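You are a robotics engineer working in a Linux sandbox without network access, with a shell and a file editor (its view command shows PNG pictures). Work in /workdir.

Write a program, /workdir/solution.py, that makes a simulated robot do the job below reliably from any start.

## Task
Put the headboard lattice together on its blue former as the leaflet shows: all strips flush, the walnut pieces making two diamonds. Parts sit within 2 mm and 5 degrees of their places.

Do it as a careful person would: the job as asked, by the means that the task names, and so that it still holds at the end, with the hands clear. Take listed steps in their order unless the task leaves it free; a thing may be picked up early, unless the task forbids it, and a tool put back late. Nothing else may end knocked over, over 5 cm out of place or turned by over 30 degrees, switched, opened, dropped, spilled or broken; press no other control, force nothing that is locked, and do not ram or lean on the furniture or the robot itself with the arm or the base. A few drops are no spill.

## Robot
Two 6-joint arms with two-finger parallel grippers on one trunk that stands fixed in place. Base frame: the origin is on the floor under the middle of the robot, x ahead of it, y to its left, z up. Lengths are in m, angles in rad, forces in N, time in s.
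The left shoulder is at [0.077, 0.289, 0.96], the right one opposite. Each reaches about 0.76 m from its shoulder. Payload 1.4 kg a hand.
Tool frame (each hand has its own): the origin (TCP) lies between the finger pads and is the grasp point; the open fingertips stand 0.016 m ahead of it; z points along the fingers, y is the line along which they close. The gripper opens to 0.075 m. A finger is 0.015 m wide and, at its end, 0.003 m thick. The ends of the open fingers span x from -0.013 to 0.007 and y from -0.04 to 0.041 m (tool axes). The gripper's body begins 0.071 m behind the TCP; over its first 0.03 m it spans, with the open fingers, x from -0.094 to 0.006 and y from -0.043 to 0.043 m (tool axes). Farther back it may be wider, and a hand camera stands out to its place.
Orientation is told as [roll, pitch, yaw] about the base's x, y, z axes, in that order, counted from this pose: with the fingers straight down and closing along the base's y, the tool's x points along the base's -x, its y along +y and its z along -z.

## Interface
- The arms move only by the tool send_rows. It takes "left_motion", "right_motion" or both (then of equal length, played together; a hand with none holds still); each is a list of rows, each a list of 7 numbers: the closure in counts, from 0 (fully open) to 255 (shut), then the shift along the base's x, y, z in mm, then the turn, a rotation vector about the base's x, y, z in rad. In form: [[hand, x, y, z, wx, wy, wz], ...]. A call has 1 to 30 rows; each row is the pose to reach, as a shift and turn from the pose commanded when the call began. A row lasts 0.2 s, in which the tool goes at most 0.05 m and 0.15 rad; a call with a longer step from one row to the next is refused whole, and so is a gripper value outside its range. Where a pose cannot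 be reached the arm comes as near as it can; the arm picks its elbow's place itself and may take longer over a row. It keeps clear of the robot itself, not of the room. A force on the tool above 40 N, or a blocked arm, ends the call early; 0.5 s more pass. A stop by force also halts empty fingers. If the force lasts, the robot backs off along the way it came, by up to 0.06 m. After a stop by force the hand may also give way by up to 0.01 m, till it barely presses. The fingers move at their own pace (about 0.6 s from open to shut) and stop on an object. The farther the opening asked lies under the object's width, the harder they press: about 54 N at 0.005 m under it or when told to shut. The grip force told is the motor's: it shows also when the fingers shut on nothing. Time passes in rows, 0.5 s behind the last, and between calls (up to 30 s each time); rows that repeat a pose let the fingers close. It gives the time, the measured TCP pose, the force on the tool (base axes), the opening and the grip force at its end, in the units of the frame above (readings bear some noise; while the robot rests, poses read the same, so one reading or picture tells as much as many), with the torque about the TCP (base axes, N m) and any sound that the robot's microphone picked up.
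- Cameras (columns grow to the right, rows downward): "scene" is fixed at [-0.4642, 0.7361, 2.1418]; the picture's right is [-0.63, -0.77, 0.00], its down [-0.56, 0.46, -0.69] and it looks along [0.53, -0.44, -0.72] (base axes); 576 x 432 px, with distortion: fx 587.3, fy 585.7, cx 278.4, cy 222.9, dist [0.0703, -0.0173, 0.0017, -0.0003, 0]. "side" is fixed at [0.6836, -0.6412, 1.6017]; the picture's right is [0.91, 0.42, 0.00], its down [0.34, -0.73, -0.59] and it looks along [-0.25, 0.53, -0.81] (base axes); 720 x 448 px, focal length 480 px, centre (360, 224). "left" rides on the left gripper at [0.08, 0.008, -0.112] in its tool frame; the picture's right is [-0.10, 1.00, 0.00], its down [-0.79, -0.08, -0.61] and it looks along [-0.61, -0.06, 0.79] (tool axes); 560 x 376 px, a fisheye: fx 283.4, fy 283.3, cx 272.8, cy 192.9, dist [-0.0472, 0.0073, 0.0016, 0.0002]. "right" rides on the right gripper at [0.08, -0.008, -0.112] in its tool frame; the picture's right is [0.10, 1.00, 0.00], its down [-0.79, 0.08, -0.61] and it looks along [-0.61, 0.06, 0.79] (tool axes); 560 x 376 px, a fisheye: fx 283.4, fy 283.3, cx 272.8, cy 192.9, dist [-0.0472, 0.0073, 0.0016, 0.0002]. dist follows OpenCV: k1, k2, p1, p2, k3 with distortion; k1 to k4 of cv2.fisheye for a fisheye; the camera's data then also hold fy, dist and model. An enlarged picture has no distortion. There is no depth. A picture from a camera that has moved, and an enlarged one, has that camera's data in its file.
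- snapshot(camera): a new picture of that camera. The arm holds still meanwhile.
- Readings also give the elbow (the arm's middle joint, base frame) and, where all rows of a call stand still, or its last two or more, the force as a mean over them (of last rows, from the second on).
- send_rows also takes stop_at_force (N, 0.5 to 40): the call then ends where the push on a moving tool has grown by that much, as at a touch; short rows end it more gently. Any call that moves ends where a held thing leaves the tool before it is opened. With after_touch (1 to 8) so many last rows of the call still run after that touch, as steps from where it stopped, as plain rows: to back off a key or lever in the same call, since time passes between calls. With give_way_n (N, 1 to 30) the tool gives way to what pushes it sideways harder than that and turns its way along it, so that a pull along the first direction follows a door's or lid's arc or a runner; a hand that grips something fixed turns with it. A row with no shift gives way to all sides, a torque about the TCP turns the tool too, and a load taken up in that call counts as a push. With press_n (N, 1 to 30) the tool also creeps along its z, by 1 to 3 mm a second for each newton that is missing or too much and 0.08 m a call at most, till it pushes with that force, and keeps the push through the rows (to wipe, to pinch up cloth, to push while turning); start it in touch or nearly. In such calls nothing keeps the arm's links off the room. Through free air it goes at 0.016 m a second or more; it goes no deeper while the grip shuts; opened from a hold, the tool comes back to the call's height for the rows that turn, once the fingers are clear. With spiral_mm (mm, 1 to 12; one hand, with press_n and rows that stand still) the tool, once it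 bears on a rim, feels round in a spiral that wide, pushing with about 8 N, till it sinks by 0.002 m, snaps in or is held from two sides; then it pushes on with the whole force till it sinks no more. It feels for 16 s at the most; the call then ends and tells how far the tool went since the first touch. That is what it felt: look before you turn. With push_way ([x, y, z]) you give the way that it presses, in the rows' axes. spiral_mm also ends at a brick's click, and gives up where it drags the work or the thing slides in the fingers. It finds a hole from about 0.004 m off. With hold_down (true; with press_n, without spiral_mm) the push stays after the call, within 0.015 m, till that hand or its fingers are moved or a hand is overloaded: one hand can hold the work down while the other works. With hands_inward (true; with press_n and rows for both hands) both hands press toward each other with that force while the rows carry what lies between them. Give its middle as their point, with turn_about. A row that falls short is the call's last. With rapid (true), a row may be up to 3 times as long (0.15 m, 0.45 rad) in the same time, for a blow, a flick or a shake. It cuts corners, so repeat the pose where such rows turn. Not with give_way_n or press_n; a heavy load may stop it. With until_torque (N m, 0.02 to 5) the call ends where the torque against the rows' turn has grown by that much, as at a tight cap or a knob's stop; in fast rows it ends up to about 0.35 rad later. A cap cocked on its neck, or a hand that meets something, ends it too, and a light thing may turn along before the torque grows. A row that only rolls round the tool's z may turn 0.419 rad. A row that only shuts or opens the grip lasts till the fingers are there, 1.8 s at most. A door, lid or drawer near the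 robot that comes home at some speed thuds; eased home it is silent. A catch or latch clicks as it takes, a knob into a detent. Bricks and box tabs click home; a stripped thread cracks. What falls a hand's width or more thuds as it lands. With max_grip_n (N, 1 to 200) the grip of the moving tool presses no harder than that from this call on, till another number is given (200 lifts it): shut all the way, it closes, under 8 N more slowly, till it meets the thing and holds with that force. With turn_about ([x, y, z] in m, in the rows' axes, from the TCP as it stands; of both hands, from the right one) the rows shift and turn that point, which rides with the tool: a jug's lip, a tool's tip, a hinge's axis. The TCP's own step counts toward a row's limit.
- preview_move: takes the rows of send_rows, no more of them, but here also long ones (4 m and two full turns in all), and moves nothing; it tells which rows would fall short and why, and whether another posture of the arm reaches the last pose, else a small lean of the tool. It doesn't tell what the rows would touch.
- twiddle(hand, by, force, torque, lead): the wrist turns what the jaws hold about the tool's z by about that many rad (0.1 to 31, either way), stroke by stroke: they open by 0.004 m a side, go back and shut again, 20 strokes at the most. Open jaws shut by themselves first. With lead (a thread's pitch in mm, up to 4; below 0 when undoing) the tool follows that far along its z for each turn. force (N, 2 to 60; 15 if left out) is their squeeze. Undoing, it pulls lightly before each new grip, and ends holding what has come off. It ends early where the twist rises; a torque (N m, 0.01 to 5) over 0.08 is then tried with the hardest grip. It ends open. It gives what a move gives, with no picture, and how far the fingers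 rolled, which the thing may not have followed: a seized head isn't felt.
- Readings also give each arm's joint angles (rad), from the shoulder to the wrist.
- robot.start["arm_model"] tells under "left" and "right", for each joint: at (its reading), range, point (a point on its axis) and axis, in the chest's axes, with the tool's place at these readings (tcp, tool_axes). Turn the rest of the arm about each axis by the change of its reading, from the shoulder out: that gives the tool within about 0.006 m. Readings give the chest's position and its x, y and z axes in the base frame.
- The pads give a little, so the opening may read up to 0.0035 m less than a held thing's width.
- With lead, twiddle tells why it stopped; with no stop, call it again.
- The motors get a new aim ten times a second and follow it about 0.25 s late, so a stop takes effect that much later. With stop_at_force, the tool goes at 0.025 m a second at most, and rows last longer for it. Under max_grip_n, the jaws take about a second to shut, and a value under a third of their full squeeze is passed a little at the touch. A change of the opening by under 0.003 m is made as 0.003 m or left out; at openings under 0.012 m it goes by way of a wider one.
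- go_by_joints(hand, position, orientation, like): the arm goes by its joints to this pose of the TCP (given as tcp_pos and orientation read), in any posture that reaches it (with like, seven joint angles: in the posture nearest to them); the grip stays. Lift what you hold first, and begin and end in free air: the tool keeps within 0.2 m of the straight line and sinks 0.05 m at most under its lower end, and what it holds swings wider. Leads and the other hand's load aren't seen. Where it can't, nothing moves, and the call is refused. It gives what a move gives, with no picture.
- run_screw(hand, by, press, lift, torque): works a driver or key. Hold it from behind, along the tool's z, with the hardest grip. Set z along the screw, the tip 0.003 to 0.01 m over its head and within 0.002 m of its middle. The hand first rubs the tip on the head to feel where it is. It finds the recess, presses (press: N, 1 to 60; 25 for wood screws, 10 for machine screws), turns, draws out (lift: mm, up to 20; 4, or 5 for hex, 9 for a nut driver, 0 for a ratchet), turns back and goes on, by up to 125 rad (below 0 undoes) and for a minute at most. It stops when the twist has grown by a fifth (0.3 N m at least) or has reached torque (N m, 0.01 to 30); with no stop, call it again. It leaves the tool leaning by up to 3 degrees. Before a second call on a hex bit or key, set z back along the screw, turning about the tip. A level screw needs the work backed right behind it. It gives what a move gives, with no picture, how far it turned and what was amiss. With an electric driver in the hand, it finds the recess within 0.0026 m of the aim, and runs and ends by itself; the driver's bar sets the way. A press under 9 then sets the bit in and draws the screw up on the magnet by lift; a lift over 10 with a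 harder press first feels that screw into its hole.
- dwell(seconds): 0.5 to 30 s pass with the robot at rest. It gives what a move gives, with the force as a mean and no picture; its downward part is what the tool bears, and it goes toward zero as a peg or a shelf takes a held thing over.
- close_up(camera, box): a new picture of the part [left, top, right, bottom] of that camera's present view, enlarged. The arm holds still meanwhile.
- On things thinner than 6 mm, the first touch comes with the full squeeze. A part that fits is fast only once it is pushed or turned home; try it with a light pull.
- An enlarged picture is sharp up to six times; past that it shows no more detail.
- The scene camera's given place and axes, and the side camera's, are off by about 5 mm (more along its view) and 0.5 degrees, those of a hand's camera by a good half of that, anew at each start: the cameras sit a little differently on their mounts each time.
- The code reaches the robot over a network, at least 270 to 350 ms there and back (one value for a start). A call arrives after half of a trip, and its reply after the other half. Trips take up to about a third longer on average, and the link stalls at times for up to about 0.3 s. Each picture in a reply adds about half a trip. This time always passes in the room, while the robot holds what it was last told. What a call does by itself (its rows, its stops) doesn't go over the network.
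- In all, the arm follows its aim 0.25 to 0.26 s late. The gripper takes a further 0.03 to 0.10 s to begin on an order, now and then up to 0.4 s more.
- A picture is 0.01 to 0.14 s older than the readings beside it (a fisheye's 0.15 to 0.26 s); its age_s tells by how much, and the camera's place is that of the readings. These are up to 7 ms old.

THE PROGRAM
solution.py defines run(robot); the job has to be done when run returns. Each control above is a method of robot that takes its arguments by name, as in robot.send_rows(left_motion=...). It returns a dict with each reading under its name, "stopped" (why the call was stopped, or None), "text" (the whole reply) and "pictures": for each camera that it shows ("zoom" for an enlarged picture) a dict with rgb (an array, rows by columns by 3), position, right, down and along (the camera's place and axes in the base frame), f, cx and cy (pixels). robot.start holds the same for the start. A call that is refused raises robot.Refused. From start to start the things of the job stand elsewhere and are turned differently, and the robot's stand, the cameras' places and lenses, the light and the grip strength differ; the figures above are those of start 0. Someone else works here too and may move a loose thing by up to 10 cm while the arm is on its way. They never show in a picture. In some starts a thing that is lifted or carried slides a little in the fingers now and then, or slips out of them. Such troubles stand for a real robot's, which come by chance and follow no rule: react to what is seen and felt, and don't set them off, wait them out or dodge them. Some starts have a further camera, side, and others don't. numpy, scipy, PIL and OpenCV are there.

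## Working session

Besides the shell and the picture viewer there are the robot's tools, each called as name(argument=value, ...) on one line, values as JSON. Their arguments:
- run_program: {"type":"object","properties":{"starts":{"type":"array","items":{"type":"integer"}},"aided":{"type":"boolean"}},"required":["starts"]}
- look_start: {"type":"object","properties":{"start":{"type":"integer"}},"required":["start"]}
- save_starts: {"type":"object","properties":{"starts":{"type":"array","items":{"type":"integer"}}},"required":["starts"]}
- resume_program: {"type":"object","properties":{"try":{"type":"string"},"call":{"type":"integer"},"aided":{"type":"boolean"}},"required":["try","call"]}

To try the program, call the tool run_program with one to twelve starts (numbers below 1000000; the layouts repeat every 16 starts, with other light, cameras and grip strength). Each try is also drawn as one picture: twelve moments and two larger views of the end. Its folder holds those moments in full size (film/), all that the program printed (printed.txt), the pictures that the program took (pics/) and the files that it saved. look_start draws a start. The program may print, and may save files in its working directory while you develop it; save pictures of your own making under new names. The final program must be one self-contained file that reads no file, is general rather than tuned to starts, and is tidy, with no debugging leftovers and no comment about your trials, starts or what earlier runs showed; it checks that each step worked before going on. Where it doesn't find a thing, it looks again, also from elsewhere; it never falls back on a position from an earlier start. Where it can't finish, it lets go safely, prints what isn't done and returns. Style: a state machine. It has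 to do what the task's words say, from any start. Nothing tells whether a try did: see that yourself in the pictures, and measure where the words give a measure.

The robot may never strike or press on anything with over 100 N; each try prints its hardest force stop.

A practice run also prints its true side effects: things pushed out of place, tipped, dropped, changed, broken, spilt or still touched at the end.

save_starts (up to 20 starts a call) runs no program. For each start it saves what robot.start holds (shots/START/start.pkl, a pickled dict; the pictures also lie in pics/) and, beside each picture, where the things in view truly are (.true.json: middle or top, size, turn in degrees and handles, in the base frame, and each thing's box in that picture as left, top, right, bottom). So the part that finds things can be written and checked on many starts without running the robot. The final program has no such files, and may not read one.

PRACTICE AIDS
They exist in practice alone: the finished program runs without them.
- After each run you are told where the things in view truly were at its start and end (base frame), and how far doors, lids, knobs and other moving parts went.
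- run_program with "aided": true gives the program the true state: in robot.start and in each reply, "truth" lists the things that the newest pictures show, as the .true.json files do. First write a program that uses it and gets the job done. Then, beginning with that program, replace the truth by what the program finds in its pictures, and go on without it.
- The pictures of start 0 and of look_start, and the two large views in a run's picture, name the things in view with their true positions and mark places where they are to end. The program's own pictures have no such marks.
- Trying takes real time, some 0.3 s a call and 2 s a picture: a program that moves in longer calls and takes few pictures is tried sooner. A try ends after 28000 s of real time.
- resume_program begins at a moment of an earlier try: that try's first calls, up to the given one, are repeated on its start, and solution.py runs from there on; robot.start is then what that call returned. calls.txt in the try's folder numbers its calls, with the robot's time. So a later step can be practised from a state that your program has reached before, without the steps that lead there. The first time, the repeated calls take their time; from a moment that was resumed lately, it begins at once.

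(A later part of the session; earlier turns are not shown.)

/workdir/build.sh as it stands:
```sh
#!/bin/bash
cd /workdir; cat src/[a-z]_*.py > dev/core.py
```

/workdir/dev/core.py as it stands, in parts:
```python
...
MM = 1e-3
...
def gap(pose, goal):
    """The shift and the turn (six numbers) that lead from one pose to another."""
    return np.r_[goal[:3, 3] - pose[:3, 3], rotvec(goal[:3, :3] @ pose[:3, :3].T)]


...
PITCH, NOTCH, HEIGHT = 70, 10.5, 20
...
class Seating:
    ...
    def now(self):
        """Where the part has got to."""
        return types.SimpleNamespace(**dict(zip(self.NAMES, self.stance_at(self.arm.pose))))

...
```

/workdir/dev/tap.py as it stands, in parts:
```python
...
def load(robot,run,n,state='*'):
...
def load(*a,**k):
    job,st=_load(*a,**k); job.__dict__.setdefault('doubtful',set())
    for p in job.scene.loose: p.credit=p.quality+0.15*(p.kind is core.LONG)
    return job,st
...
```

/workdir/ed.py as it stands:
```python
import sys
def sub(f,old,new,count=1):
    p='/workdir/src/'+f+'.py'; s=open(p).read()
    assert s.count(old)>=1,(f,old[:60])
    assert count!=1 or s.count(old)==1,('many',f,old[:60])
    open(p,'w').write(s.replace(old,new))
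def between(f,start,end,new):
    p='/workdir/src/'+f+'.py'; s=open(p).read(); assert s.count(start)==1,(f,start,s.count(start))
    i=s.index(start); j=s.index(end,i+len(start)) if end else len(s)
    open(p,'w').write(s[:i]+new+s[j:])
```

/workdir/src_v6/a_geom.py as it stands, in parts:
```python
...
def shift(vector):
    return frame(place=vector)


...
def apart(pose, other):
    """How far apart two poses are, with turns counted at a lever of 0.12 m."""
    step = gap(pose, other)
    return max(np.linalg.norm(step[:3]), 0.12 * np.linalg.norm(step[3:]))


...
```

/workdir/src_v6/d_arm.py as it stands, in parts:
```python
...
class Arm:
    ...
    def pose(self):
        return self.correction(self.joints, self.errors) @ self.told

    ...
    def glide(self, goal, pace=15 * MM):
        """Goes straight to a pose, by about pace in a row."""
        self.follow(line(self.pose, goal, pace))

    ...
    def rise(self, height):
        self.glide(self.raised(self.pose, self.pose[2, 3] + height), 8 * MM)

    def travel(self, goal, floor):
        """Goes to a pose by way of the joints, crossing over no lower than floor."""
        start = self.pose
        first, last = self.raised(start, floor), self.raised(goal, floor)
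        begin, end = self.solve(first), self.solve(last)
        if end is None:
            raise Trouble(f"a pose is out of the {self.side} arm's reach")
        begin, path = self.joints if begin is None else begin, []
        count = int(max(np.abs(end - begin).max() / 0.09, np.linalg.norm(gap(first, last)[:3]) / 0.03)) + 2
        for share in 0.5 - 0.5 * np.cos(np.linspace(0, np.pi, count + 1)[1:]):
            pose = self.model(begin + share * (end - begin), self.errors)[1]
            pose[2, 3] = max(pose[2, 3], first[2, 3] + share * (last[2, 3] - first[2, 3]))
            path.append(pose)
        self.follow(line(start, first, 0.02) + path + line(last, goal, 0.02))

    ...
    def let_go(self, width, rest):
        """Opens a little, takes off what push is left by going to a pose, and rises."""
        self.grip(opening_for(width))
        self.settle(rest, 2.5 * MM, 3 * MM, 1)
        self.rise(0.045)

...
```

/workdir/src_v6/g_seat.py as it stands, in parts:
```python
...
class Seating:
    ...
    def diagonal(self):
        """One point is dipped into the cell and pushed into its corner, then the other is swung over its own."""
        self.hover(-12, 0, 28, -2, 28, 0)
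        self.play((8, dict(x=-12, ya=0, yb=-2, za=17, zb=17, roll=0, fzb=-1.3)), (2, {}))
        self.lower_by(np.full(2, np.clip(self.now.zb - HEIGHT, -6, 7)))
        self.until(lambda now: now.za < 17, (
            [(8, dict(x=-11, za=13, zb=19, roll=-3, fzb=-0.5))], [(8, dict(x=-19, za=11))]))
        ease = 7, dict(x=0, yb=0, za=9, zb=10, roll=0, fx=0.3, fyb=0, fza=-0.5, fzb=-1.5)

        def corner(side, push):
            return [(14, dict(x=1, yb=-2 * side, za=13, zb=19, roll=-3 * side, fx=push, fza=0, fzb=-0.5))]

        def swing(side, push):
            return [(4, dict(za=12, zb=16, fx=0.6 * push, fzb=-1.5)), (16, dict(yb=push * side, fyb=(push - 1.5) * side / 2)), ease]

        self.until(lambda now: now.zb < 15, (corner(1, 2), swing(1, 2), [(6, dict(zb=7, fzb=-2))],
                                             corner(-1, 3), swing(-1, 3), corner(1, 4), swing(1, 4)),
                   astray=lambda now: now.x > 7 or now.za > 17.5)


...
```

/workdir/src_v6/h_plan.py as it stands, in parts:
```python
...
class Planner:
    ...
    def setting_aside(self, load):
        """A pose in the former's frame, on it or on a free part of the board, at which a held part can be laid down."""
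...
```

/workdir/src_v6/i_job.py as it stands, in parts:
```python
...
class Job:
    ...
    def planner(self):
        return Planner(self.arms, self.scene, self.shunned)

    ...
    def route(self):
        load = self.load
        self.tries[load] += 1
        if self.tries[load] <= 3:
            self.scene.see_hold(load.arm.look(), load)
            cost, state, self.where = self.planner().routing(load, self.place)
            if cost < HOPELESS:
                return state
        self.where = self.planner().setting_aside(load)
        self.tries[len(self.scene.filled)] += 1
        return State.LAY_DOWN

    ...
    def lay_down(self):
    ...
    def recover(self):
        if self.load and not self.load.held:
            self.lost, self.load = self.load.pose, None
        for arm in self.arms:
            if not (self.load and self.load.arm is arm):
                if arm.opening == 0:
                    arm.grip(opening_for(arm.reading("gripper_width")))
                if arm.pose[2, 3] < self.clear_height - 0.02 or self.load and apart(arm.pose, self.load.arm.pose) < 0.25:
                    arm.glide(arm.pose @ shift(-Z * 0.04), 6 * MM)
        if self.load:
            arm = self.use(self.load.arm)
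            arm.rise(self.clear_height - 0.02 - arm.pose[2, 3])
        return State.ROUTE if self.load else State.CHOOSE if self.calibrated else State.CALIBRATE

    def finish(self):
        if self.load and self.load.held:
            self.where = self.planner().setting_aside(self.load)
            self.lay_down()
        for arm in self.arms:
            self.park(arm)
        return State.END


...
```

```bash
cd /workdir && cat src/h_plan.py; cat dev/sol_full.py; cat dev/sol_resume.py
```

```text
# ---------------------------------------------------------------- planning

# Where a part can rest on the work so far, to be taken anew or by the other hand (in the former's frame).
RESTS = {LONG: [level(np.array((x, 0, 19)) * MM, np.pi / 2) for x in (-35, 35)],
         SHORT: [level(np.array((-20, y, 30)) * MM) for y in (-105, -35, 35, 105)],
         DIAGONAL: [level(np.array((x + 20 * sx, y + 20 * sy, 30)) * MM, -sx * sy * 45 * DEG)
                    for x, sx in ((-70, 1), (0, -1)) for y in (-70, 0, 70) for sy in (1, -1)]}
LEANS = np.arange(-20, 41, 5) * DEG
PLATFORM_EDGE = np.array([0.162, 0.858])  # x and z of the front edge of the robot's own platform
BULK = np.array([(-25, 23, -72, 50), (-25, -23, -72, 50), (80, 0, -134, 36)]) * MM     # balls round gripper and camera
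SHOVE = 70 * MM                           # how far the fingers go to shove a part
HANDY_X = 0.47                            # where the arms reach all over the former
HOPELESS, DETOUR = np.inf, 2.0            # costs


def cheapest(options):
    """The (cost, ...) tuple with the least cost."""
    return min(options, key=lambda option: option[0], default=(HOPELESS, None, None))


class Grasp:
    """The hand's pose in a part's frame, before the fingers shut (approach) and after (hold).

    A skewed hand reaches farther; as its fingers shut, they tip a standing part or swing a lying one into line.
    """

    def __init__(self, kind, face, along, heading, lean, depth, skew=0.0):
        lying, across = face % 2, abs(np.sin(heading)) > 0.5
        top, self.width = (kind.width, HEIGHT * MM) if lying else (HEIGHT * MM, (PITCH - NOTCH) * MM if across else kind.width)
        self.opening = opening_for(self.width)
        if lying:
            self.opening = (self.opening - 3 * MM) / np.cos(skew) + 20 * MM * abs(np.tan(skew))
        elif not across:
            self.opening += 6 * MM + 8 * MM * abs(skew)
        point = np.array([along, 0, top / 2 - depth + 5.5 * MM * abs(np.sin(lean))])
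        roll, turn = turn_about(X * face * np.pi / 2), turn_about((Z if lying else X) * skew, point)
        self.hold, self.approach = roll @ hand_pose(point, heading, lean), roll @ turn @ hand_pose(point, heading, lean)
        self.back = (roll @ turn)[:3, 2]
        self.cost = 0.3 * (lean / (35 * DEG) - 0.2) ** 2 + 0.3 * abs(along) / kind.length + 3 * abs(skew)

    def before(self, pose, distance):
        """The hand's pose on its way to a part at this pose."""
        return pose @ shift(self.back * distance) @ self.approach


@functools.cache
def grasps(kind, face, shallow=False, skewed=False):
    """Ways to take a part by one of its four long sides; an upright long strip is taken by two notches."""
    if kind is LONG and face == 0:
        return [Grasp(kind, 0, along * MM, heading * DEG, lean, 9 * MM)
                for along in (-35, 35) for heading in (-90, 90) for lean in LEANS]
    depth, skews = (7.5, (30, 50)) if face % 2 else (9.5 if shallow or skewed or kind is SHORT else 13, (20, 35))
    tilts = itertools.product(LEANS[4::2], np.outer((1, -1), skews).ravel()) if skewed else itertools.product(LEANS, (0,))
    return [Grasp(kind, face, along * MM, heading, lean, depth * MM, skew * DEG) for lean, skew in tilts
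            for along in ((0, -9, 9, -26, 26) if kind is DIAGONAL else (-35, 35)) for heading in (0, np.pi)]


def edge_points(bodies):
    return np.vstack([np.zeros((0, 3))] + [apply(pose, shape.points[::2]) for shape, pose in bodies])


def clearance(arm, pose, opening, points):
    """How near the hand and its camera come to any of some points."""
    local = apply(inv(pose), points[np.linalg.norm(points - pose[:3, 3], axis=1) < 0.2])
    faces = np.array(hand_shape(round(opening, 3)).faces)
    hand = (np.tensordot(local, faces[..., :3], (1, 2)) + faces[..., 3]).max(2)
    camera = np.linalg.norm(local - arm.told_mount[:3, 3], axis=1) - 25 * MM
    return min(hand.min(initial=1), camera.min(initial=1))


def posture_cost(arm, pose):
    """The strain of a posture; it is hopeless where the hand would meet the robot's platform or its own upper arm."""
    cost = arm.strain(pose)
    joints = arm.solve(pose) if cost < 2 else None
    if joints is None or joints[2] - joints[3] > 2.35:
        return HOPELESS
    balls = apply(inv(arm.correction(joints, arm.errors)) @ pose, BULK[:, :3])
    if (np.linalg.norm(np.maximum(balls[:, ::2] - PLATFORM_EDGE, 0), axis=1) < BULK[:, 3]).any():
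        return HOPELESS
    return cost + 1.5 * (joints[2] > 2.45 and -arm.sign * joints[5] > 1.7)


def pose_cost(arm, pose, opening, points):
    """How awkward it is for an arm to come down to a pose among obstacles."""
    cost = posture_cost(arm, pose) + arm.strain(shift(Z * 0.03) @ pose)
    if cost > 2 or (pose[:3, :3] @ arm.told_mount[:3, 3])[2] < 0.04:
        return HOPELESS
    room = clearance(arm, pose, opening, points)
    return cost + 2 * max(0, 1 - room / (6 * MM)) ** 2 if room > -1 * MM else HOPELESS


class Planner:
    """Weighs the ways in which the arms can bring a part to a place."""

    def __init__(self, arms, scene, shunned):
        self.arms, self.scene, self.shunned = arms, scene, shunned
        self.lattice, self.assembly = edge_points(scene.bodies()[1:]), edge_points(scene.bodies())
        self.takings, self.rests, self.meetings, self.onwards = {}, {}, {}, {}

    def setting(self, load, at):
        """The cost of setting a held part down at a pose on the former, and that pose turned to suit the hand."""
        return cheapest((2 * pose_cost(load.arm, self.scene.former @ at @ turn @ load.hold, opening_for(load.width),
                                       self.lattice), at @ turn) for turn in END_FOR_END)

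    def taking(self, kind, pose, skewed=False):
        """The (cost, arm, grasp) of each way to take the part that lies at a pose, the best first."""
        key = pose.tobytes(), skewed
        if key not in self.takings:
            others = [part.body for part in self.scene.loose if part.pose is not pose]
            points = np.vstack([self.assembly, edge_points(others)])
            sunk, ways = self.scene.sunk(kind, pose), []
            for arm, grasp in itertools.product(self.arms, grasps(kind, face_toward(pose[2]), sunk, skewed)):
                hand = pose @ grasp.approach
                cost = grasp.cost + pose_cost(arm, hand, grasp.opening, points)
                if cost < HOPELESS:
                    cost += sum(max(0, 1 - apart(hand, other) / 0.08) for other in self.shunned)
                    ways.append((cost + 0.3 * max(0, 4 - self.edge_room(kind, pose, grasp) / MM), arm, grasp))
            self.takings[key] = sorted(ways, key=lambda way: way[0])
        return self.takings[key]

    def edge_room(self, kind, pose, grasp):
        """How far the fingertips stay from the board's edge, where they go down beside it for a lying part."""
        if face_toward(pose[2]) % 2 == 0 or not self.scene.sunk(kind, pose):
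            return np.inf
        tips = apply(pose @ grasp.approach, np.outer((1, -1), Y * (grasp.opening / 2 + 4 * MM)))
        return self.scene.board.beyond(tips).min()

    def fetching(self, kind, pose, onward, skewed=False, bound=HOPELESS):
        """The best (cost, arm, grasp) for taking a part, if onward(load, bound) tells the cost of going on."""
        best = HOPELESS, None, None
        for cost, arm, grasp in self.taking(kind, pose, skewed):
            limit = min(best[0] - 0.1, bound) - cost
            if limit > 0:
                best = cheapest([best, (cost + onward(Load(arm, kind, grasp.hold, grasp.width), limit), arm, grasp)])
        return best

    def resting(self, load, place):
        """The best (cost, pose on the former) for putting a held part down on its way to a place."""
        if place not in self.rests:
            self.rests[place] = [(self.fetching(place.kind, self.scene.former @ at,
                                                lambda again, _: self.setting(again, place.pose)[0])[0], at)
                                 for at in RESTS[place.kind]]
        best = HOPELESS, None
        for onward, at in sorted(self.rests[place], key=lambda rest: rest[0]):
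            if onward < best[0] - 0.1:
                cost, at = self.setting(load, at)
                best = cheapest([best, (onward + cost / 2, at)])
        return best

    def setting_aside(self, load):
        """A pose in the former's frame, on it or on a free part of the board, at which a held part can be laid down."""
        scene, kind, board = self.scene, load.kind, self.scene.board
        height, roll = kind.attitudes[load.face % len(kind.attitudes)][0], turn_about(-X * load.face * np.pi / 2)
        taken, spots = edge_points([(FORMER, scene.former)] + [part.body for part in scene.loose]), []
        for x, y, yaw in itertools.product(*(np.arange(-half, half, 0.03) for half in board.half), range(0, 180, 45)):
            pose = board.pose @ level((x, y, height / 2), yaw * DEG)
            room = (np.abs(apply(inv(pose), taken)[:, :2]) - (kind.length / 2, 0)).max(1).min()
            if room > 0.025 and board.beyond(apply(pose, kind.shape.corners)).max() < -0.005 and not scene.on_former(pose):
                spots.append(inv(scene.former) @ pose)
        spots += [shift(Z * (height - HEIGHT * MM) / 2) @ at for at in RESTS[kind]]
        options = (self.setting(load, spot @ roll) for spot in spots)
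        cost, at = cheapest((cost + 3 * abs((scene.former @ at)[1, 3]), at) for cost, at in options)
        if cost == HOPELESS:
            raise Trouble(f"there is nowhere to lay the {kind.name} down")
        return at

    def meeting(self, load, place):
        """The best (cost, part's pose in the air, grasp) for the other hand to take a part a quarter turn round."""
        key = load.arm, load.hold.tobytes(), place
        if key not in self.meetings:
            taker, solids = other_arm(self.arms, load.arm), hand_shape(load.width + 0.012).corners.reshape(-1, 8, 1, 3)
            giver = apply(load.hold, np.linspace(solids, solids.swapaxes(1, 2), 8).reshape(-1, 3))
            faces = (1, 3) if load.face == 2 else (0, 2) if load.kind is DIAGONAL else (0,)
            best = HOPELESS, None, None
            for grasp in sorted((grasp for face in faces for grasp in grasps(load.kind, face)), key=lambda g: g.cost):
                room = clearance(taker, grasp.hold, grasp.opening, giver)
                cost = grasp.cost + max(0, 1 - room / (15 * MM))
                if room > 4 * MM and cost < best[0] - 0.2:
                    cost += self.onward(taker, grasp, place) / 3
                    trysts = self.trysts(load, taker, grasp) if cost < best[0] - 0.2 else ()
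                    best = cheapest([best, *((cost + strain, pose, grasp) for strain, pose in trysts)])
            self.meetings[key] = best
        return self.meetings[key]

    def onward(self, arm, grasp, place):
        """The cost of going on with a part that has been handed over."""
        if (arm, grasp, place) not in self.onwards:
            load = Load(arm, place.kind, grasp.hold, grasp.width)
            self.onwards[arm, grasp, place] = min(self.routing(load, place)[0], 3 * DETOUR) if load.face == 0 else 0
        return self.onwards[arm, grasp, place]

    def trysts(self, load, taker, grasp):
        """The (strain, part's pose) for places in the air where both hands come from above."""
        up = unit(-load.hold[:3, 2] - grasp.hold[:3, 2])
        side = unit(np.cross(up, X))
        tilt = frame(np.array([np.cross(side, up), side, up]))
        height = self.scene.former[2, 3] + 0.08 + load.kind.length / 3
        for x, y, yaw in itertools.product((0.33, 0.4), (-0.06, 0, 0.06), range(0, 360, 20)):
            pose = level((x, y, height), yaw * DEG) @ tilt
            if load.arm.sign * (pose @ load.hold)[1, 2] < -0.2:
                strain = posture_cost(load.arm, pose @ load.hold)
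                if strain < 1:
                    yield strain + sum(posture_cost(taker, grasp.before(pose, back)) for back in (0, 0.04)), pose

    def routing(self, load, place, bound=HOPELESS):
        """The best (cost, state, where) for a held part's next step toward a place."""
        if load.face != 0:
            cost, *where = self.meeting(load, place) if bound > 2.5 * DETOUR else (HOPELESS,)
            return 2 * DETOUR + cost, State.HAND_OVER, where
        cost, at = self.setting(load, place.pose)
        if min(cost, bound) <= DETOUR:
            return cost, State.SEAT, at
        detour, rest = self.resting(load, place)
        return cheapest([(cost, State.SEAT, at), (DETOUR + detour, State.LAY_DOWN, rest)])

    def choice(self, parts, places):
        """The best (cost, part, place, arm, grasp); the easy ways are tried before the others."""
        best, farthest = (HOPELESS, None, None, None, None), max(part.pose[0, 3] for part in parts)
        for bound, skewed in ((1, False), (2 * DETOUR, False), (2 * DETOUR, True), (HOPELESS, False), (HOPELESS, True)):
            for (rank, place), part in itertools.product(enumerate(places), parts):
                handicap = 0.2 * rank + 20 * (farthest - part.pose[0, 3]) * (part.kind is LONG)
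                limit = min(bound, best[0] - 0.1) - handicap
                if limit > 0:
                    cost, *way = self.fetching(part.kind, part.pose, lambda load, rest: self.routing(load, place, rest)[0],
                                               skewed, limit)
                    best = cheapest([best, (cost + handicap, part, place, *way)])
            if best[0] < bound:
                break
        return best

    def nudging(self, part, strokes):
        """The best (cost, arm, hand's pose in the part's levelled frame, ways) among strokes of the shut fingers."""
        others = [other for other in self.scene.loose if other is not part]
        points, options = edge_points(self.scene.bodies() + [part.body] + [other.body for other in others]), []
        foot = part.pose[:3, 3] - Z * part.kind.attitudes[face_toward(part.pose[2]) % 2][0] / 2
        for arm in self.arms:
            for cost, hand, ways in strokes(part, arm):
                hand = shift(foot + Z * 7 * MM * abs(hand[2, 0])) @ hand
                cost += pose_cost(arm, hand, 0, points) + posture_cost(arm, shift(sum(ways)) @ hand)
                cost += sum(np.linalg.norm(gap(shift(sum(ways) * share) @ part.pose, other.pose)[:3]) < part.kind.length * 0.75
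                            for share in (0.4, 0.8) for other in others)
                options.append((cost, arm, inv(levelled(part.pose)) @ hand, ways))
        best = cheapest(options)
        return best if best[0] < HOPELESS else None

    def shoves(self, part, _):
        """A part beside the board's edge is shoved along it by its inner corner, so that it swings clear."""
        inward = -self.scene.board.outward(part.pose[:3, 3])
        for end, back, lean in itertools.product((1, -1), (0, np.pi), LEANS):
            axis = end * levelled(part.pose)[:3, 0]
            hand = hand_pose(axis * (part.kind.length / 2 + 20 * MM), yaw_of(part.pose) + back, lean)
            yield abs(lean - 10 * DEG), hand, [inward * 14 * MM, -axis * SHOVE]

    def rakes(self, part, arm):
        """A far part is raked toward the arm by one end, so that it also turns to suit."""
        middle, bearing = part.pose[:3, 3], arm.bearing(part.pose[:3, 3])
        outward = rot(Z * bearing) @ X
        for end, beyond, twist, lean in itertools.product((1, -1), (25, 35), (0, 90, -90), range(10, 55, 5)):
            point = end * levelled(part.pose)[:3, 0] * part.kind.length * 0.3 + outward * beyond * MM
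            hand = hand_pose(point, bearing, lean * DEG) @ turn_about(Z * twist * DEG)
            yield lean / 60 - beyond / 50 + 10 * self.scene.board.beyond(middle + point), hand, [-outward * (SHOVE + beyond * MM)]

    def backing(self, distance):
        """The best (cost, arm, pose) for the open fingers to stand before the former's near side, and push it back."""
        points, former = edge_points(self.scene.bodies() + [part.body for part in self.scene.loose]), self.scene.former
        poses = [hand_pose((-0.118, 0, -12 * MM), heading, lean * DEG)
                 for heading, leans in ((0, range(20, 45, 5)), (np.pi, range(-20, 5, 5))) for lean in leans]
        return cheapest((pose_cost(arm, former @ pose, WIDE, points) + posture_cost(arm, former @ shift(X * distance) @ pose), arm, pose)
                        for arm in self.arms for pose in poses)

    def room_for(self, goal, margin):
        """Whether the former can be slid straight to a pose without pushing a loose part or crowding it."""
        for part in self.scene.loose:
            points = edge_points([part.body])
            gaps = [np.max(np.abs(apply(inv(pose), points)[:, :2]) - (0.095, 0.18), 1).min()
                    for pose in [self.scene.former, *line(self.scene.former, goal, 0.01)]]
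            needed = margin + 10 * MM * (part.kind is LONG)
            if gaps[0] > -5 * MM and (min(gaps) < min(gaps[0] - MM, 5 * MM) or gaps[-1] < min(gaps[0] - MM, needed)):
                return False
        return True

    def nearer(self, margin):
        """A pose of the former that is well nearer to the robot and free, or None."""
        former = self.scene.former
        goals = (shift((-x, y * MM, 0)) @ former for x in np.arange(former[0, 3] - HANDY_X, 0.047, -0.01)
                 for y in sorted(range(-36, 37, 4), key=abs))
        return next((goal for goal in goals if self.room_for(goal, margin)), None)

    def handle(self, goal):
        """The best (cost, place, arm, grasp) for holding a part that is in place while the former slides."""
        options = []
        for place in self.scene.filled:
            if place.kind is not DIAGONAL:
                points = edge_points(self.scene.bodies(without=place)[1:] + [part.body for part in self.scene.loose])
                for arm, grasp in itertools.product(self.arms, grasps(place.kind, 0)):
                    hand = place.pose @ grasp.hold
                    cost = grasp.cost + 10 * abs(hand[1, 3]) + posture_cost(arm, goal @ hand)
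                    if cost < 2:
                        cost += pose_cost(arm, self.scene.former @ hand, opening_for(grasp.width), points)
                        options.append((cost, place, arm, grasp))
        return cheapest(options)
import sys; sys.path.insert(0,'/workdir/dev')
from tap import *
@guard
def run(robot):
    count=[0]
    def halt(job,name,err):
        count[0]+=err is not None
        return count[0]>=7
    HALT[0]=halt
    core.Job(robot).run()
import sys; sys.path.insert(0,'/workdir/dev')
from tap import *
# resume.txt: lines of run call state halt-state
@guard
def run(robot):
    start=os.getcwd().split('_')[-1]
    RUN,CALL,STATE,END=[l.split() for l in open('/workdir/dev/resume.txt') if l.split()[0].endswith('_'+start)][0]
    job,state=load(robot,RUN,int(CALL),STATE); count=[0]; first=[1]
    def halt(job,name,err):
        count[0]+=err is not None
        if first: first.pop(); return False
        return count[0]>=5 or name==END
    HALT[0]=halt
    job.run(state)
```

```bash
cd /workdir && cat src/a_geom.py src/f_scene.py src/doc.txt
```

```text
import collections
import contextlib
import enum
import functools
import itertools
import re
import types

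import cv2
import numpy as np
from scipy.optimize import least_squares
from scipy.spatial import ConvexHull
from scipy.spatial.transform import Rotation

MM = 1e-3
DEG = np.pi / 180
X, Y, Z = np.eye(3)


class Trouble(Exception):
    """A step did not work out."""


# ---------------------------------------------------------------- geometry

def rot(vector):
    return cv2.Rodrigues(np.asarray(vector, float))[0]


def rotvec(matrix):
    return Rotation.from_matrix(matrix).as_rotvec()


def frame(turn=np.eye(3), place=(0, 0, 0)):
    pose = np.eye(4)
    pose[:3, :3], pose[:3, 3] = turn, place
    return pose


def shift(vector):
    return frame(place=vector)


def turn_about(vector, point=(0, 0, 0)):
    turn = rot(vector)
    return frame(turn, point - turn @ point)


def inv(pose):
    return frame(pose[:3, :3].T, -pose[:3, :3].T @ pose[:3, 3])


def apply(pose, points):
    return np.asarray(points) @ pose[:3, :3].T + pose[:3, 3]


def unit(vectors):
    return vectors / (np.linalg.norm(vectors, axis=-1, keepdims=True) + 1e-12)


def angle_about(axis, start, end):
    """The turn about an axis that brings one direction toward another."""
    return np.arctan2(np.linalg.det([axis, start, end]), start @ end - (axis @ start) * (axis @ end))


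def nearest_turn(matrix):
    left, _, right = np.linalg.svd(matrix)
    return left @ right


def gap(pose, goal):
    """The shift and the turn (six numbers) that lead from one pose to another."""
    return np.r_[goal[:3, 3] - pose[:3, 3], rotvec(goal[:3, :3] @ pose[:3, :3].T)]


def moved(pose, step):
    """The pose after such a shift and turn."""
    return frame(rot(step[3:]) @ pose[:3, :3], pose[:3, 3] + step[:3])


def apart(pose, other):
    """How far apart two poses are, with turns counted at a lever of 0.12 m."""
    step = gap(pose, other)
    return max(np.linalg.norm(step[:3]), 0.12 * np.linalg.norm(step[3:]))


def line(start, goal, pace):
    """Poses on the straight way to a goal, at most pace apart."""
    step, count = gap(start, goal), int(np.ceil(apart(start, goal) / pace - 1e-6))
    return [moved(start, step * (i + 1) / count) for i in range(count)]


def level(place, yaw=0.0):
    return frame(rot(Z * yaw), place)


def yaw_of(pose):
    return np.arctan2(pose[1, 0], pose[0, 0])


def levelled(pose):
    return level(pose[:3, 3], yaw_of(pose))


def hand_pose(place, yaw=0.0, lean=0.0, roll=0.0):
    """Fingers down at a place, then rolled, leant forward and turned to a heading."""
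    return frame(rot(Z * yaw) @ rot(-Y * lean) @ rot(X * roll) @ np.diag([-1.0, 1, -1]), place)


END_FOR_END = (np.eye(4), level((0, 0, 0), np.pi))




# ---------------------------------------------------------------- what is where

class Place:
    """Where a part belongs, in the former's frame, and the leaflet's step that puts it there."""

    def __init__(self, step, kind, x, y, yaw):
        self.step, self.kind = step, kind
        self.pose = level(np.array((x, y, HEIGHT / 2)) * MM, yaw * DEG)
        self.name = f"the {kind.name} at x {x}, y {y} mm of the former"


PLACES = ([Place(2, LONG, x, 0, 90) for x in (70, 0, -70)]
          + [Place(3, SHORT, 0, y, 0) for y in (0, 70, -70, 140, -140)]
          + [Place(step, DIAGONAL, 35 * row, y, 45 * row * slant) for step, row in ((4, -1), (5, 1))
             for y, slant in ((-105, 1), (-35, -1), (35, 1), (105, -1))])
PLATE = 25 * MM                           # from the board up to the former's plate


class Part:
    """A loose part, and how well it was seen."""

    def __init__(self, kind, pose, quality=1.0):
        self.kind, self.pose, self.quality = kind, pose, quality
        self.credit = quality + 0.15 * (kind is LONG)

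    @property
    def body(self):
        return self.kind.shape, self.pose

    def covers(self, other):
        inside = np.abs(apply(inv(self.pose), other.pose[:3, 3])) < (self.kind.length / 3, 0.014, 0.02)
        return inside.all() and self.kind.stuff == other.kind.stuff


class Load:
    """A part in an arm's fingers; hold is the hand's pose in the part's frame."""

    def __init__(self, arm, kind, hold, width):
        self.arm, self.kind, self.hold, self.width = arm, kind, hold, width
        if kind is DIAGONAL and self.face == 2:
            self.hold = turn_about(X * np.pi) @ hold

    @property
    def face(self):
        """The side that is turned to the hand."""
        return face_toward(-self.hold[:, 2])

    @property
    def pose(self):
        return self.arm.pose @ inv(self.hold)

    @property
    def body(self):
        return self.kind.shape, self.pose

    @property
    def held(self):
        return -4.5 * MM < self.arm.reading("gripper_width") - self.width < 2 * MM

    def check(self):
        if not self.held:
            raise Trouble(f"the {self.kind.name} is not in the fingers")


class Board:
    """The rectangle of the green board, as far as it has been seen."""

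    def __init__(self, former):
        self.pose, self.half = shift(-Z * PLATE) @ former, np.array([0.095, 0.18])
        self.outline = apply(former, FORMER.corners)[:, :2].astype(np.float32)

    def see(self, picture, point):
        self.outline = cv2.convexHull(np.vstack([self.outline, spot_board(picture, point)], dtype=np.float32))[:, 0]
        middle, size, yaw = cv2.minAreaRect(self.outline)
        self.pose, self.half = level((*middle, self.pose[2, 3]), yaw * DEG), np.array(size) / 2 + 2 * MM

    def beyond(self, points):
        """How far points lie outside of the edge."""
        return (np.abs(apply(inv(self.pose), points)[..., :2]) - self.half).max(-1)

    def outward(self, point):
        """The direction out over the edge nearest to a point."""
        local = apply(inv(self.pose), point)[:2]
        axis = (np.abs(local) - self.half).argmax()
        return self.pose[:3, axis] * np.sign(local[axis])


class Scene:
    """The former, the places that are filled on it, and the loose parts that have been seen."""

    def __init__(self, former):
        self.former = self.home = former
        self.board = Board(former)
        self.filled, self.loose = [], []

    def empty(self):
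        return [place for place in PLACES if place not in self.filled]

    def assembly(self, without=None):
        """The former and what is in place on it, in the former's frame."""
        return [(FORMER, np.eye(4))] + [(place.kind.shape, place.pose) for place in self.filled if place is not without]

    def bodies(self, former=None, without=None):
        former = self.former if former is None else former
        return [(shape, former @ at) for shape, at in self.assembly(without)]

    def needed(self):
        return collections.Counter(place.kind for place in self.empty())

    def missing(self):
        """The kinds of the parts that are still needed but have not been seen well."""
        return self.needed() - collections.Counter(part.kind for part in self.loose if part.quality > 0.55)

    def supply(self, kind):
        """The best seen loose parts of a kind, no more than are needed."""
        return sorted((part for part in self.loose if part.kind is kind), key=lambda part: -part.quality)[:self.needed()[kind]]

    def fill(self, place):
        self.filled.append(place)
        self.loose = [part for part in self.loose if part.kind in self.needed()]

    def corners(self, place):
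        return apply(self.former @ place.pose, place.kind.shape.corners)

    def on_former(self, pose):
        x, y, _ = np.abs(apply(inv(self.former), pose[:3, 3]))
        return x < 0.095 and y < 0.18

    def sunk(self, kind, pose):
        """Whether a part reaches down over the board's edge."""
        corners = apply(pose, kind.shape.corners)
        return bool(corners[:, 2].min() < self.board.pose[2, 3] - 4 * MM or self.board.beyond(pose[:3, 3]) > 0)

    def slid(self, way):
        for part in self.loose:
            part.pose = shift(way * self.on_former(part.pose)) @ part.pose
        self.former = shift(way) @ self.former

    def free(self, kind, pose):
        """Whether there is room for a loose part at a pose, beside the former and what is in place."""
        axis = apply(inv(self.former) @ pose, np.outer(np.linspace(-0.5, 0.5, 31) * kind.length, X))
        taken = (np.abs(axis) < (0.09, 0.175, 1)).all(1) & (axis[:, 2] < 0)
        for place in self.filled:
            taken |= (np.abs(apply(inv(place.pose), axis)) < (place.kind.length / 2, 0.008, 0.009)).all(1)
        return taken.mean() < 0.35

    def note(self, new):
        """Enters a loose part, unless the same wood has been seen better."""
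        rivals = [part for part in self.loose if part.covers(new) or new.covers(part)]
        if all(new.credit >= part.credit for part in rivals):
            self.loose = [part for part in self.loose if part not in rivals] + [new]

    def see_former(self, picture, others=()):
        """The former's pose as it shows in a picture."""
        for radius, doubt in ((10, 0.005), (30, 0.02), (45, 0.03)):
            guess = self.former if radius < 45 else spot_former(picture, self.former[2, 3])
            if guess is not None:
                guess = min((guess @ turn for turn in END_FOR_END), key=lambda pose: apart(pose, self.former))
                fit = Fit(picture, self.assembly(), guess, (doubt, doubt, 0.004, 0.015, 0.015, 4 * doubt), others, radius)
                if fit.quality > 0.5 and fit.count > 60:
                    self.former = level((*fit.pose[:2, 3], self.former[2, 3]), yaw_of(fit.pose))
                    return fit.pose
        raise Trouble("the former is not where it was")

    def see_loose(self, picture, point, kinds):
        """Enters the parts that show around a point of the board, beside the former."""
        self.board.see(picture, point)
        for kind in kinds:
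            for fit in find_parts(picture, kind, point, 0.3, self.bodies()):
                if not self.on_former(fit.pose) and self.free(kind, fit.pose):
                    self.note(Part(kind, fit.pose, fit.quality))

    def see_on_top(self, picture, kinds):
        """Enters the loose parts that show on the former, if that itself shows well enough."""
        with contextlib.suppress(Trouble):
            former = self.see_former(picture)
            for kind in kinds:
                for fit in find_parts(picture, kind, former[:3, 3], 0.25, self.bodies(former), (0, HEIGHT * MM)):
                    pose = self.former @ inv(former) @ fit.pose
                    if self.on_former(pose) and self.free(kind, pose):
                        self.note(Part(kind, pose, fit.quality))

    def see_part(self, arm, kind, pose, others=()):
        """A loose part's pose from a close look, or None."""
        corners = apply(pose, kind.shape.corners)
        picture, known = arm.look(corners), [*self.bodies(), *others]
        fit = fit_loose(picture, kind, pose, known)
        if fit.quality < 0.8:
            guesses = [shift(rot(Z * yaw_of(pose)) @ (x, y, 0) * MM) @ pose for x in (-10, 0, 10) for y in (-9, 0, 9)]
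            if self.on_former(pose) and not others:
                guesses += [pose @ turn_about(Y * rise * MM / end, X * end)
                            for rise in (10, 20) for end in (kind.length / 2, -kind.length / 2)]
            fit = max((fit_loose(picture, kind, guess, known) for guess in guesses), key=lambda fit: fit.quality)
        if fit.quality < 0.7 and not others:
            foot = np.r_[fit.pose[:2, 3], corners[:, 2].min()]
            guesses = [level(foot + Z * height / 2, yaw_of(fit.pose)) @ roll for height, roll in kind.attitudes]
            other = likeliest([fit_loose(picture, kind, guess, known) for guess in guesses])
            fit = other if other.quality > fit.quality + 0.12 else fit
        marks = end_marks(picture, kind, fit.pose, known)
        sure = fit.quality > 0.6 if np.isnan(marks).all() else fit.quality > 0.4 and (marks > 0.9 - fit.quality).any()
        return fit.pose if sure and self.free(kind, fit.pose) else None

    def see_hold(self, picture, load, former=None):
        """Finds out how a part sits in the fingers now."""
        group, hand, known = [(load.kind.shape, inv(load.hold))], load.arm.pose, self.bodies(former)
        fit = Fit(picture, group, hand, (2 * MM, 1 * MM, 2 * MM, 0.02, 0.02, 0.02), known, 6)
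        for slips in (itertools.product((-4, 0, 4), (-3, 3), (0,)), itertools.product((-8, 0, 8), (0,), (-20, -8, 0, 8, 20))):
            if fit.quality < 0.75:
                guesses = [hand @ shift((x * MM, 0, z * MM)) @ turn_about(Y * turn * DEG) for x, z, turn in slips]
                slipped = max((Fit(picture, group, guess, (4 * MM, 1 * MM, 3 * MM, 0.02, 0.04, 0.02), known, 10)
                               for guess in guesses), key=lambda other: other.quality - 10 * apart(other.pose, hand))
                fit = slipped if slipped.quality - 10 * apart(slipped.pose, hand) > fit.quality + 0.06 else fit
        if fit.quality > 0.4:
            load.hold = load.hold @ inv(fit.pose) @ hand

    def see_place(self, picture, former, place, within):
        """How high (mm) the two ends of a part stand over its place, or None if that does not show to within so much."""
        doubt = (0.5 * MM, 0.5 * MM, 8 * MM, 0.02, 8 * MM / place.kind.length, 0.5 * MM / place.kind.length)
        at, others = former @ place.pose, self.bodies(former, place)
        fits = [Fit(picture, [(place.kind.shape, np.eye(4))], at, doubt, others, radius) for radius in (4, 14)]
        fit = fits[int(fits[1].quality > fits[0].quality + 0.1)]
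        if fit.quality < 0.5:
            return None
        ends = np.outer((1, -1), X * place.kind.length / 2)
        offsets = (apply(inv(at) @ fit.pose, ends) - ends) / MM
        levers = np.c_[[Z, Z], np.cross(ends, Z)]
        unsure = np.sqrt(np.diag(levers @ fit.spread @ levers.T)) / MM
        return offsets[:, 2] if np.abs(offsets[:, :2]).max() < 2 and unsure.max() < within else None

    def occupied(self, picture, former, place):
        """Whether a part's wood shows at its place, where the plate would show without it."""
        points = np.outer(np.linspace(-0.4, 0.4, 40) * place.kind.length, X) + Z * HEIGHT / 2 * MM
        tone, stuff = picture.plan_view(apply(former @ place.pose, points)[None], self.bodies(former, place))
        chance = materials(tone[stuff == BLUE])
        return chance[:, BLUE].sum() <= 0.5 * len(chance)
"""Puts the headboard lattice together on its blue former.

The order is the leaflet's: three long strips, notches up, into the combs; five short strips, notches down,
across them; then two rows of walnut pieces, which make two diamonds.

Both arms first learn their own errors from the former. Parts are found and measured by fitting their edges
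in the hand cameras' pictures, guided into place by touch, and then seen to sit flush. The Job class is the
state machine.
"""
```

```bash
cd /workdir && grep -n "Could not" runs/039_start*/printed.txt | cut -c1-220 | head -80
```

```text
runs/039_start32/printed.txt:1:Could not guide the part into its place: the short strip does not go in
runs/039_start37/printed.txt:1:Could not guide the part into its place: the walnut piece does not go in
runs/039_start37/printed.txt:2:Could not look the lattice over: the walnut piece at x -35, y 35 mm of the former is not in its place
runs/039_start37/printed.txt:3:Could not pick a part up: the walnut piece lies otherwise than it seemed
runs/039_start37/printed.txt:4:Could not pick a part up: the walnut piece is not where it was
runs/039_start37/printed.txt:5:Could not choose the next part and place: no walnut piece can be brought to its place
runs/039_start37/printed.txt:6:Could not pick a part up: the walnut piece is not where it was
runs/039_start39/printed.txt:1:Could not guide the part into its place: the walnut piece does not go in
runs/039_start39/printed.txt:2:Could not guide the part into its place: the walnut piece does not go in
runs/039_start39/printed.txt:3:Could not pick a part up: the walnut piece lies otherwise than it seemed
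runs/039_start39/printed.txt:4:Could not get clear after a trouble: the right arm was stopped: stopped in row 7 (right hand): the force on the tool passed its limit at 40 N (the readings are from after the stop); the com
runs/039_start39/printed.txt:5:Could not get clear after a trouble: the right arm was stopped: stopped in row 6 (right hand): the force on the tool passed its limit at 40 N (the readings are from after the stop); the com
runs/039_start39/printed.txt:6:Could not pick a part up: the right arm does not reach that far
runs/039_start40/printed.txt:1:Could not pick a part up: the left arm was stopped: stopped in row 6 (left hand): the held thing left the tool; the commanded pose is now the measured one
runs/039_start40/printed.txt:2:Could not pick a part up: the fingers do not get down beside the walnut piece
runs/039_start40/printed.txt:3:Could not pick a part up: the fingers do not get down beside the walnut piece
runs/039_start40/printed.txt:4:Could not look the lattice over: the walnut piece at x -35, y -35 mm of the former is not in its place
runs/039_start40/printed.txt:5:Could not pick a part up: the walnut piece is not where it was
runs/039_start40/printed.txt:6:Could not pick a part up: the walnut piece is not where it was
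runs/039_start41/printed.txt:1:Could not lay the part down, to take it anew: a pose is out of the left arm's reach
runs/039_start41/printed.txt:2:Could not lay the part down, to take it anew: a pose is out of the left arm's reach
runs/039_start41/printed.txt:3:Could not lay the part down, to take it anew: a pose is out of the left arm's reach
runs/039_start41/printed.txt:4:Could not lay the part down, to take it anew: a pose is out of the left arm's reach
runs/039_start41/printed.txt:5:Could not lay the part down, to take it anew: a pose is out of the left arm's reach
runs/039_start41/printed.txt:6:Could not lay the part down, to take it anew: a pose is out of the left arm's reach
runs/039_start44/printed.txt:1:Could not guide the part into its place: the walnut piece does not go in
runs/039_start44/printed.txt:2:Could not guide the part into its place: the walnut piece does not go in
runs/039_start45/printed.txt:1:Could not pick a part up: the walnut piece is not in the fingers
runs/039_start45/printed.txt:2:Could not pick a part up: the walnut piece is not where it was
runs/039_start45/printed.txt:3:Could not pick a part up: the fingers do not get down beside the walnut piece
runs/039_start45/printed.txt:4:Could not pick a part up: the walnut piece is not in the fingers
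runs/039_start45/printed.txt:5:Could not pick a part up: the fingers do not get down beside the walnut piece
runs/039_start45/printed.txt:6:Could not choose the next part and place: no walnut piece can be brought to its place
```

```bash
cd /workdir && cat > /tmp/e1.py <<'EOF'
from ed import *
sub('g_seat', "np.clip(self.now.zb - HEIGHT, -6, 7)", "np.clip(self.now.zb - HEIGHT + 0.8, -6, 7)")
sub('g_seat', "[(8, dict(x=-11, za=13, zb=19, roll=-3, fzb=-0.5))]", "[(8, dict(x=-11, za=12, zb=19, roll=-3, fzb=-0.5))]")
sub('d_arm', '''    def travel(self, goal, floor):''', '''    def sink(self):
        """Goes down until the hand, or what it holds, bears on something."""
        height = np.inf
        while self.pose[2, 3] < height - 3 * MM:
            height = self.pose[2, 3]
            self.glide(shift(-Z * 0.01) @ self.pose, 3 * MM)

    def travel(self, goal, floor):''')
sub('i_job', '''                if arm.pose[2, 3] < self.clear_height - 0.02 or self.load and apart(arm.pose, self.load.arm.pose) < 0.25:
                    arm.glide(arm.pose @ shift(-Z * 0.04), 6 * MM)
''', '''                if np.linalg.norm(gap(self.left.pose, self.right.pose)[:3]) < 0.15:
                    arm.glide(arm.pose @ shift(-Z * 0.04), 6 * MM)
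                elif arm.pose[2, 3] < self.clear_height - 0.02:
                    arm.rise(0.04)
''')
sub('i_job', '''        if self.load and self.load.held:
            self.where = self.planner().setting_aside(self.load)
            self.lay_down()
''', '''        load = self.load
        if load and load.held:
            with contextlib.suppress(Trouble):
                self.where = self.planner().setting_aside(load)
                self.lay_down()
            if self.load and load.held:
                load.arm.sink()
                load.arm.let_go(load.width, load.arm.pose)
''')
EOF
PYTHONPATH=. python /tmp/e1.py && ./build.sh && python -c "
import sys; sys.path.insert(0,'dev'); import core" && cp dev/sol_full.py solution.py && cat dev/tap.py
```

```text
"""dev only: logs calls, fits and prints"""
import sys,pickle,time,copy,os,traceback,glob
os.environ['OMP_NUM_THREADS']='1'
import numpy as np, cv2, core
from core import MM,DEG,inv,gap
cv2.setNumThreads(1)
np.set_printoptions(precision=1,suppress=True,linewidth=200)
OUT=None
def say(*a):
    global OUT
    if OUT is None: OUT=open('out.txt','w',buffering=1)
    print(*a,file=OUT)
class Tap:
    def __init__(s,robot):
        s.r=robot; s.start=robot.start; s.Refused=robot.Refused; s.f=open('calls.pkl','wb'); s.dump('start',{},robot.start); s.truth=robot.start.get('truth')
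    def dump(s,name,kw,r):
        r=dict(r); r['n']=N[0]
        if name!='start' and r.get('pictures'): r['pictures']={c:{k:v for k,v in p.items() if k!='rgb'} for c,p in r['pictures'].items()}
        pickle.dump((name,kw,r),s.f); s.f.flush()
    def __getattr__(s,name):
        fn=getattr(s.r,name)
        def call(**kw):
            r=fn(**kw); N[0]+=1; s.dump(name,kw,r); CLOCK[0]=r.get('clock',CLOCK[0])
            if r.get('truth'): s.truth=r['truth']
            if r.get('stopped'): say('#%d'%N[0],'STOP',r['stopped'])
            for k in r:
                if 'out of reach' in k: say('#%d'%N[0],'REACH',r[k])
            return r
        return call
N=[0]; CLOCK=[0]; VERBOSE=[False]
NAME={id(core.FORMER):'former',id(core.LONG.shape):'long',id(core.SHORT.shape):'short',id(core.DIAGONAL.shape):'diag'}
LAST=[None]
_init=core.Fit.__init__
def init(self,picture,group,guess,doubt,others=(),radius=12):
    t=time.process_time(); _init(self,picture,group,guess,doubt,others,radius)
    d=core.gap(guess,self.pose); R=guess[:3,:3]; name=NAME.get(id(group[0][0]),'?'); LAST.append(self); del LAST[:-30]
    if VERBOSE[0]: say('#%d'%N[0],'fit',name,'q %.2f n %d'%(self.quality,self.count),'at',self.pose[:3,3]*1000,'d',R.T@d[:3]*1000,np.degrees(R.T@d[3:]),'%.2fs'%(time.process_time()-t))
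    if self.count:
        with open('fits.pkl','ab') as f: pickle.dump(dict(n=N[0],name=name,q=self.quality,uv=self.pixels.astype(np.float32),good=self.good.astype(np.float32),seen=self.seen,pose=self.pose,cam=picture.pose,hand=picture.hand[1]),f)
core.Fit.__init__=init
def guard(fn):
    def run(robot):
        try: fn(Tap(robot))
        except Halt: pass
        except BaseException: say(traceback.format_exc()); raise
    return run
class Halt(BaseException): pass
def objects():
    o={k:getattr(core,k) for k in ('LONG','SHORT','DIAGONAL','FORMER')}
    o.update({k+'.shape':getattr(core,k).shape for k in ('LONG','SHORT','DIAGONAL')}); o.update({'P%d'%i:p for i,p in enumerate(core.PLACES)}); return o
def save(job,state):
    ids={id(v):k for k,v in objects().items()}
    class P(pickle.Pickler):
        def persistent_id(self,o): return 'robot' if isinstance(o,Tap) else ids.get(id(o))
    for a in job.arms: a.readings.pop('pictures',None)
    os.makedirs('st',exist_ok=True)
    with open('st/%d_%s.pkl'%(N[0],state),'wb') as f: P(f).dump(job.__dict__)
def load(robot,run,n,state='*'):
    path=sorted(glob.glob('/workdir/runs/%s/st/%d_%s.pkl'%(run,n,state)),key=os.path.getmtime)[0]; o=objects()
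    class U(pickle.Unpickler):
        def find_class(self,m,n):
            if (m,n)==('core','State'): return lambda v: next((s for s in core.State if s.value==v),v)
            return super().find_class(m,n)
        def persistent_load(self,k): return robot if k=='robot' else o[k]
    job=core.Job.__new__(core.Job); job.__dict__.update(U(open(path,'rb')).load()); N[0]=n
    return job,core.State[path.split('/')[-1].split('_',1)[1][:-4].upper()]
def wrap(owner,name,fn):
    old=getattr(owner,name); setattr(owner,name,lambda *a,**k: fn(old,*a,**k))
def P3(p): return '[%.0f %.0f %.0f y%.0f up%.1f]'%(*p[:3,3]*1000,np.degrees(core.yaw_of(p)),p[2,2])
def six(A,B):
    D=inv(A)@B; return ' '.join('%.1f'%v for v in D[:3,3]*1000)+' | '+' '.join('%.1f'%v for v in np.degrees(core.rotvec(D[:3,:3])))
def find(old,picture,kind,*a):
    v=VERBOSE[0]; VERBOSE[0]=False; t=time.process_time(); r=old(picture,kind,*a); VERBOSE[0]=v
    say('#%d'%N[0],' found',kind.name,'%.1fs'%(time.process_time()-t),*[P3(f.pose)+'%.2f'%f.quality for f in r]); return r
wrap(core,'find_parts',find)
HALT=[lambda job,name,err: False]
def state(name):
    def fn(old,job):
        save(job,name); t=time.process_time()
        if HALT[0](job,name,None): raise Halt
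        if name not in('choose','route'): say('#%d'%N[0],name.upper(),job.arm.side,'t%.0f'%CLOCK[0],*([job.place.name[4:-17]] if name in('seat','lay_down') else []))
        try: r=old(job)
        except (core.Trouble,job.robot.Refused) as e:
            say('#%d'%N[0],'TROUBLE in',name,':',e)
            if HALT[0](job,name,e): save(job,'recover'); raise Halt
            raise
        if name=='choose' and r.name=='PICK':
            g=job.grasp.approach; say('#%d'%N[0],'CHOOSE %.1fs'%(time.process_time()-t),job.part.kind.name,P3(job.part.pose),'along %.0f dir'%(g[0,3]*1000),np.round(g[:3,2]*10)/10)
        if name in('calibrate','draw_near','push_back'): say('  former',P3(job.scene.former))
        return r
    wrap(core.Job,name,fn)
for s in core.State:
    if s.name!='END': state(s.name.lower())
def fm(v): return 'x%5.1f A%5.1f %5.1f B%5.1f %5.1f r%5.1f'%tuple(v[:6])
def play(old,s,*m):
    try: old(s,*m)
    finally:
        a=s.arm; R=(s.place@s.mirror)[:3,:3]
        say('#%-4d play '%N[0],fm(s.stance_at(a.pose)),' f %4.1f %4.1f %4.1f'%tuple(R.T@np.array(a.readings.get(a.side+'_mean force',(0,0,0)))))
wrap(core.Seating,'play',play)
def look(old,s):
    p,h=s.place,s.load.hold; old(s)
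    say('#%-4d look '%N[0],fm(s.stance_at(s.arm.pose)),' q %.2f %.2f'%(LAST[-3].quality,LAST[-2].quality),'dF',gap(p,s.place)[:3]/MM,'dH',six(h,s.load.hold))
wrap(core.Seating,'look',look)
def see_place(old,sc,pic,F,place,w):
    r=old(sc,pic,F,place,w)
    if w>1 or r is not None and r.max()>core.FLUSH: say('#%-4d place'%N[0],place.name[4:-17],r,'q %.2f %.2f'%(LAST[-2].quality,LAST[-1].quality)); return r
wrap(core.Scene,'see_place',see_place)
def see_part(old,sc,arm,kind,pose,*a):
    del LAST[:]; r=old(sc,arm,kind,pose,*a); b=max(LAST,key=lambda f:f.quality); say('#%-4d part  q %.2f'%(N[0],b.quality),six(pose,b.pose if r is None else r),'' if r is not None else 'REJECTED'); return r
wrap(core.Scene,'see_part',see_part)
def take(old,job,arm,kind,grasp,*a):
    l=old(job,arm,kind,grasp,*a); say('#%-4d took  w %.1f'%(N[0],arm.reading('gripper_width')*1000),six(grasp.hold,l.hold)); return l
wrap(core.Job,'take',take)
_load=load
def load(*a,**k):
    job,st=_load(*a,**k); job.__dict__.setdefault('doubtful',set())
    for p in job.scene.loose: p.credit=p.quality+0.15*(p.kind is core.LONG)
    return job,st
_load2=load
def load(robot,run,n,state='*'):
    job,st=_load2(robot,run,n,state)
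    if not hasattr(job.scene,'board'):
        b=job.scene.board=core.Board(job.scene.home)
        b.outline=core.apply(job.scene.home,[(x,y,0) for x in(-.229,.104) for y in(-.361,.396)])[:,:2].astype(np.float32)
        b.pose=job.scene.home@core.shift((-.0625,.0175,-core.PLATE)); b.half=np.array([.1685,.3805])
    return job,st
```

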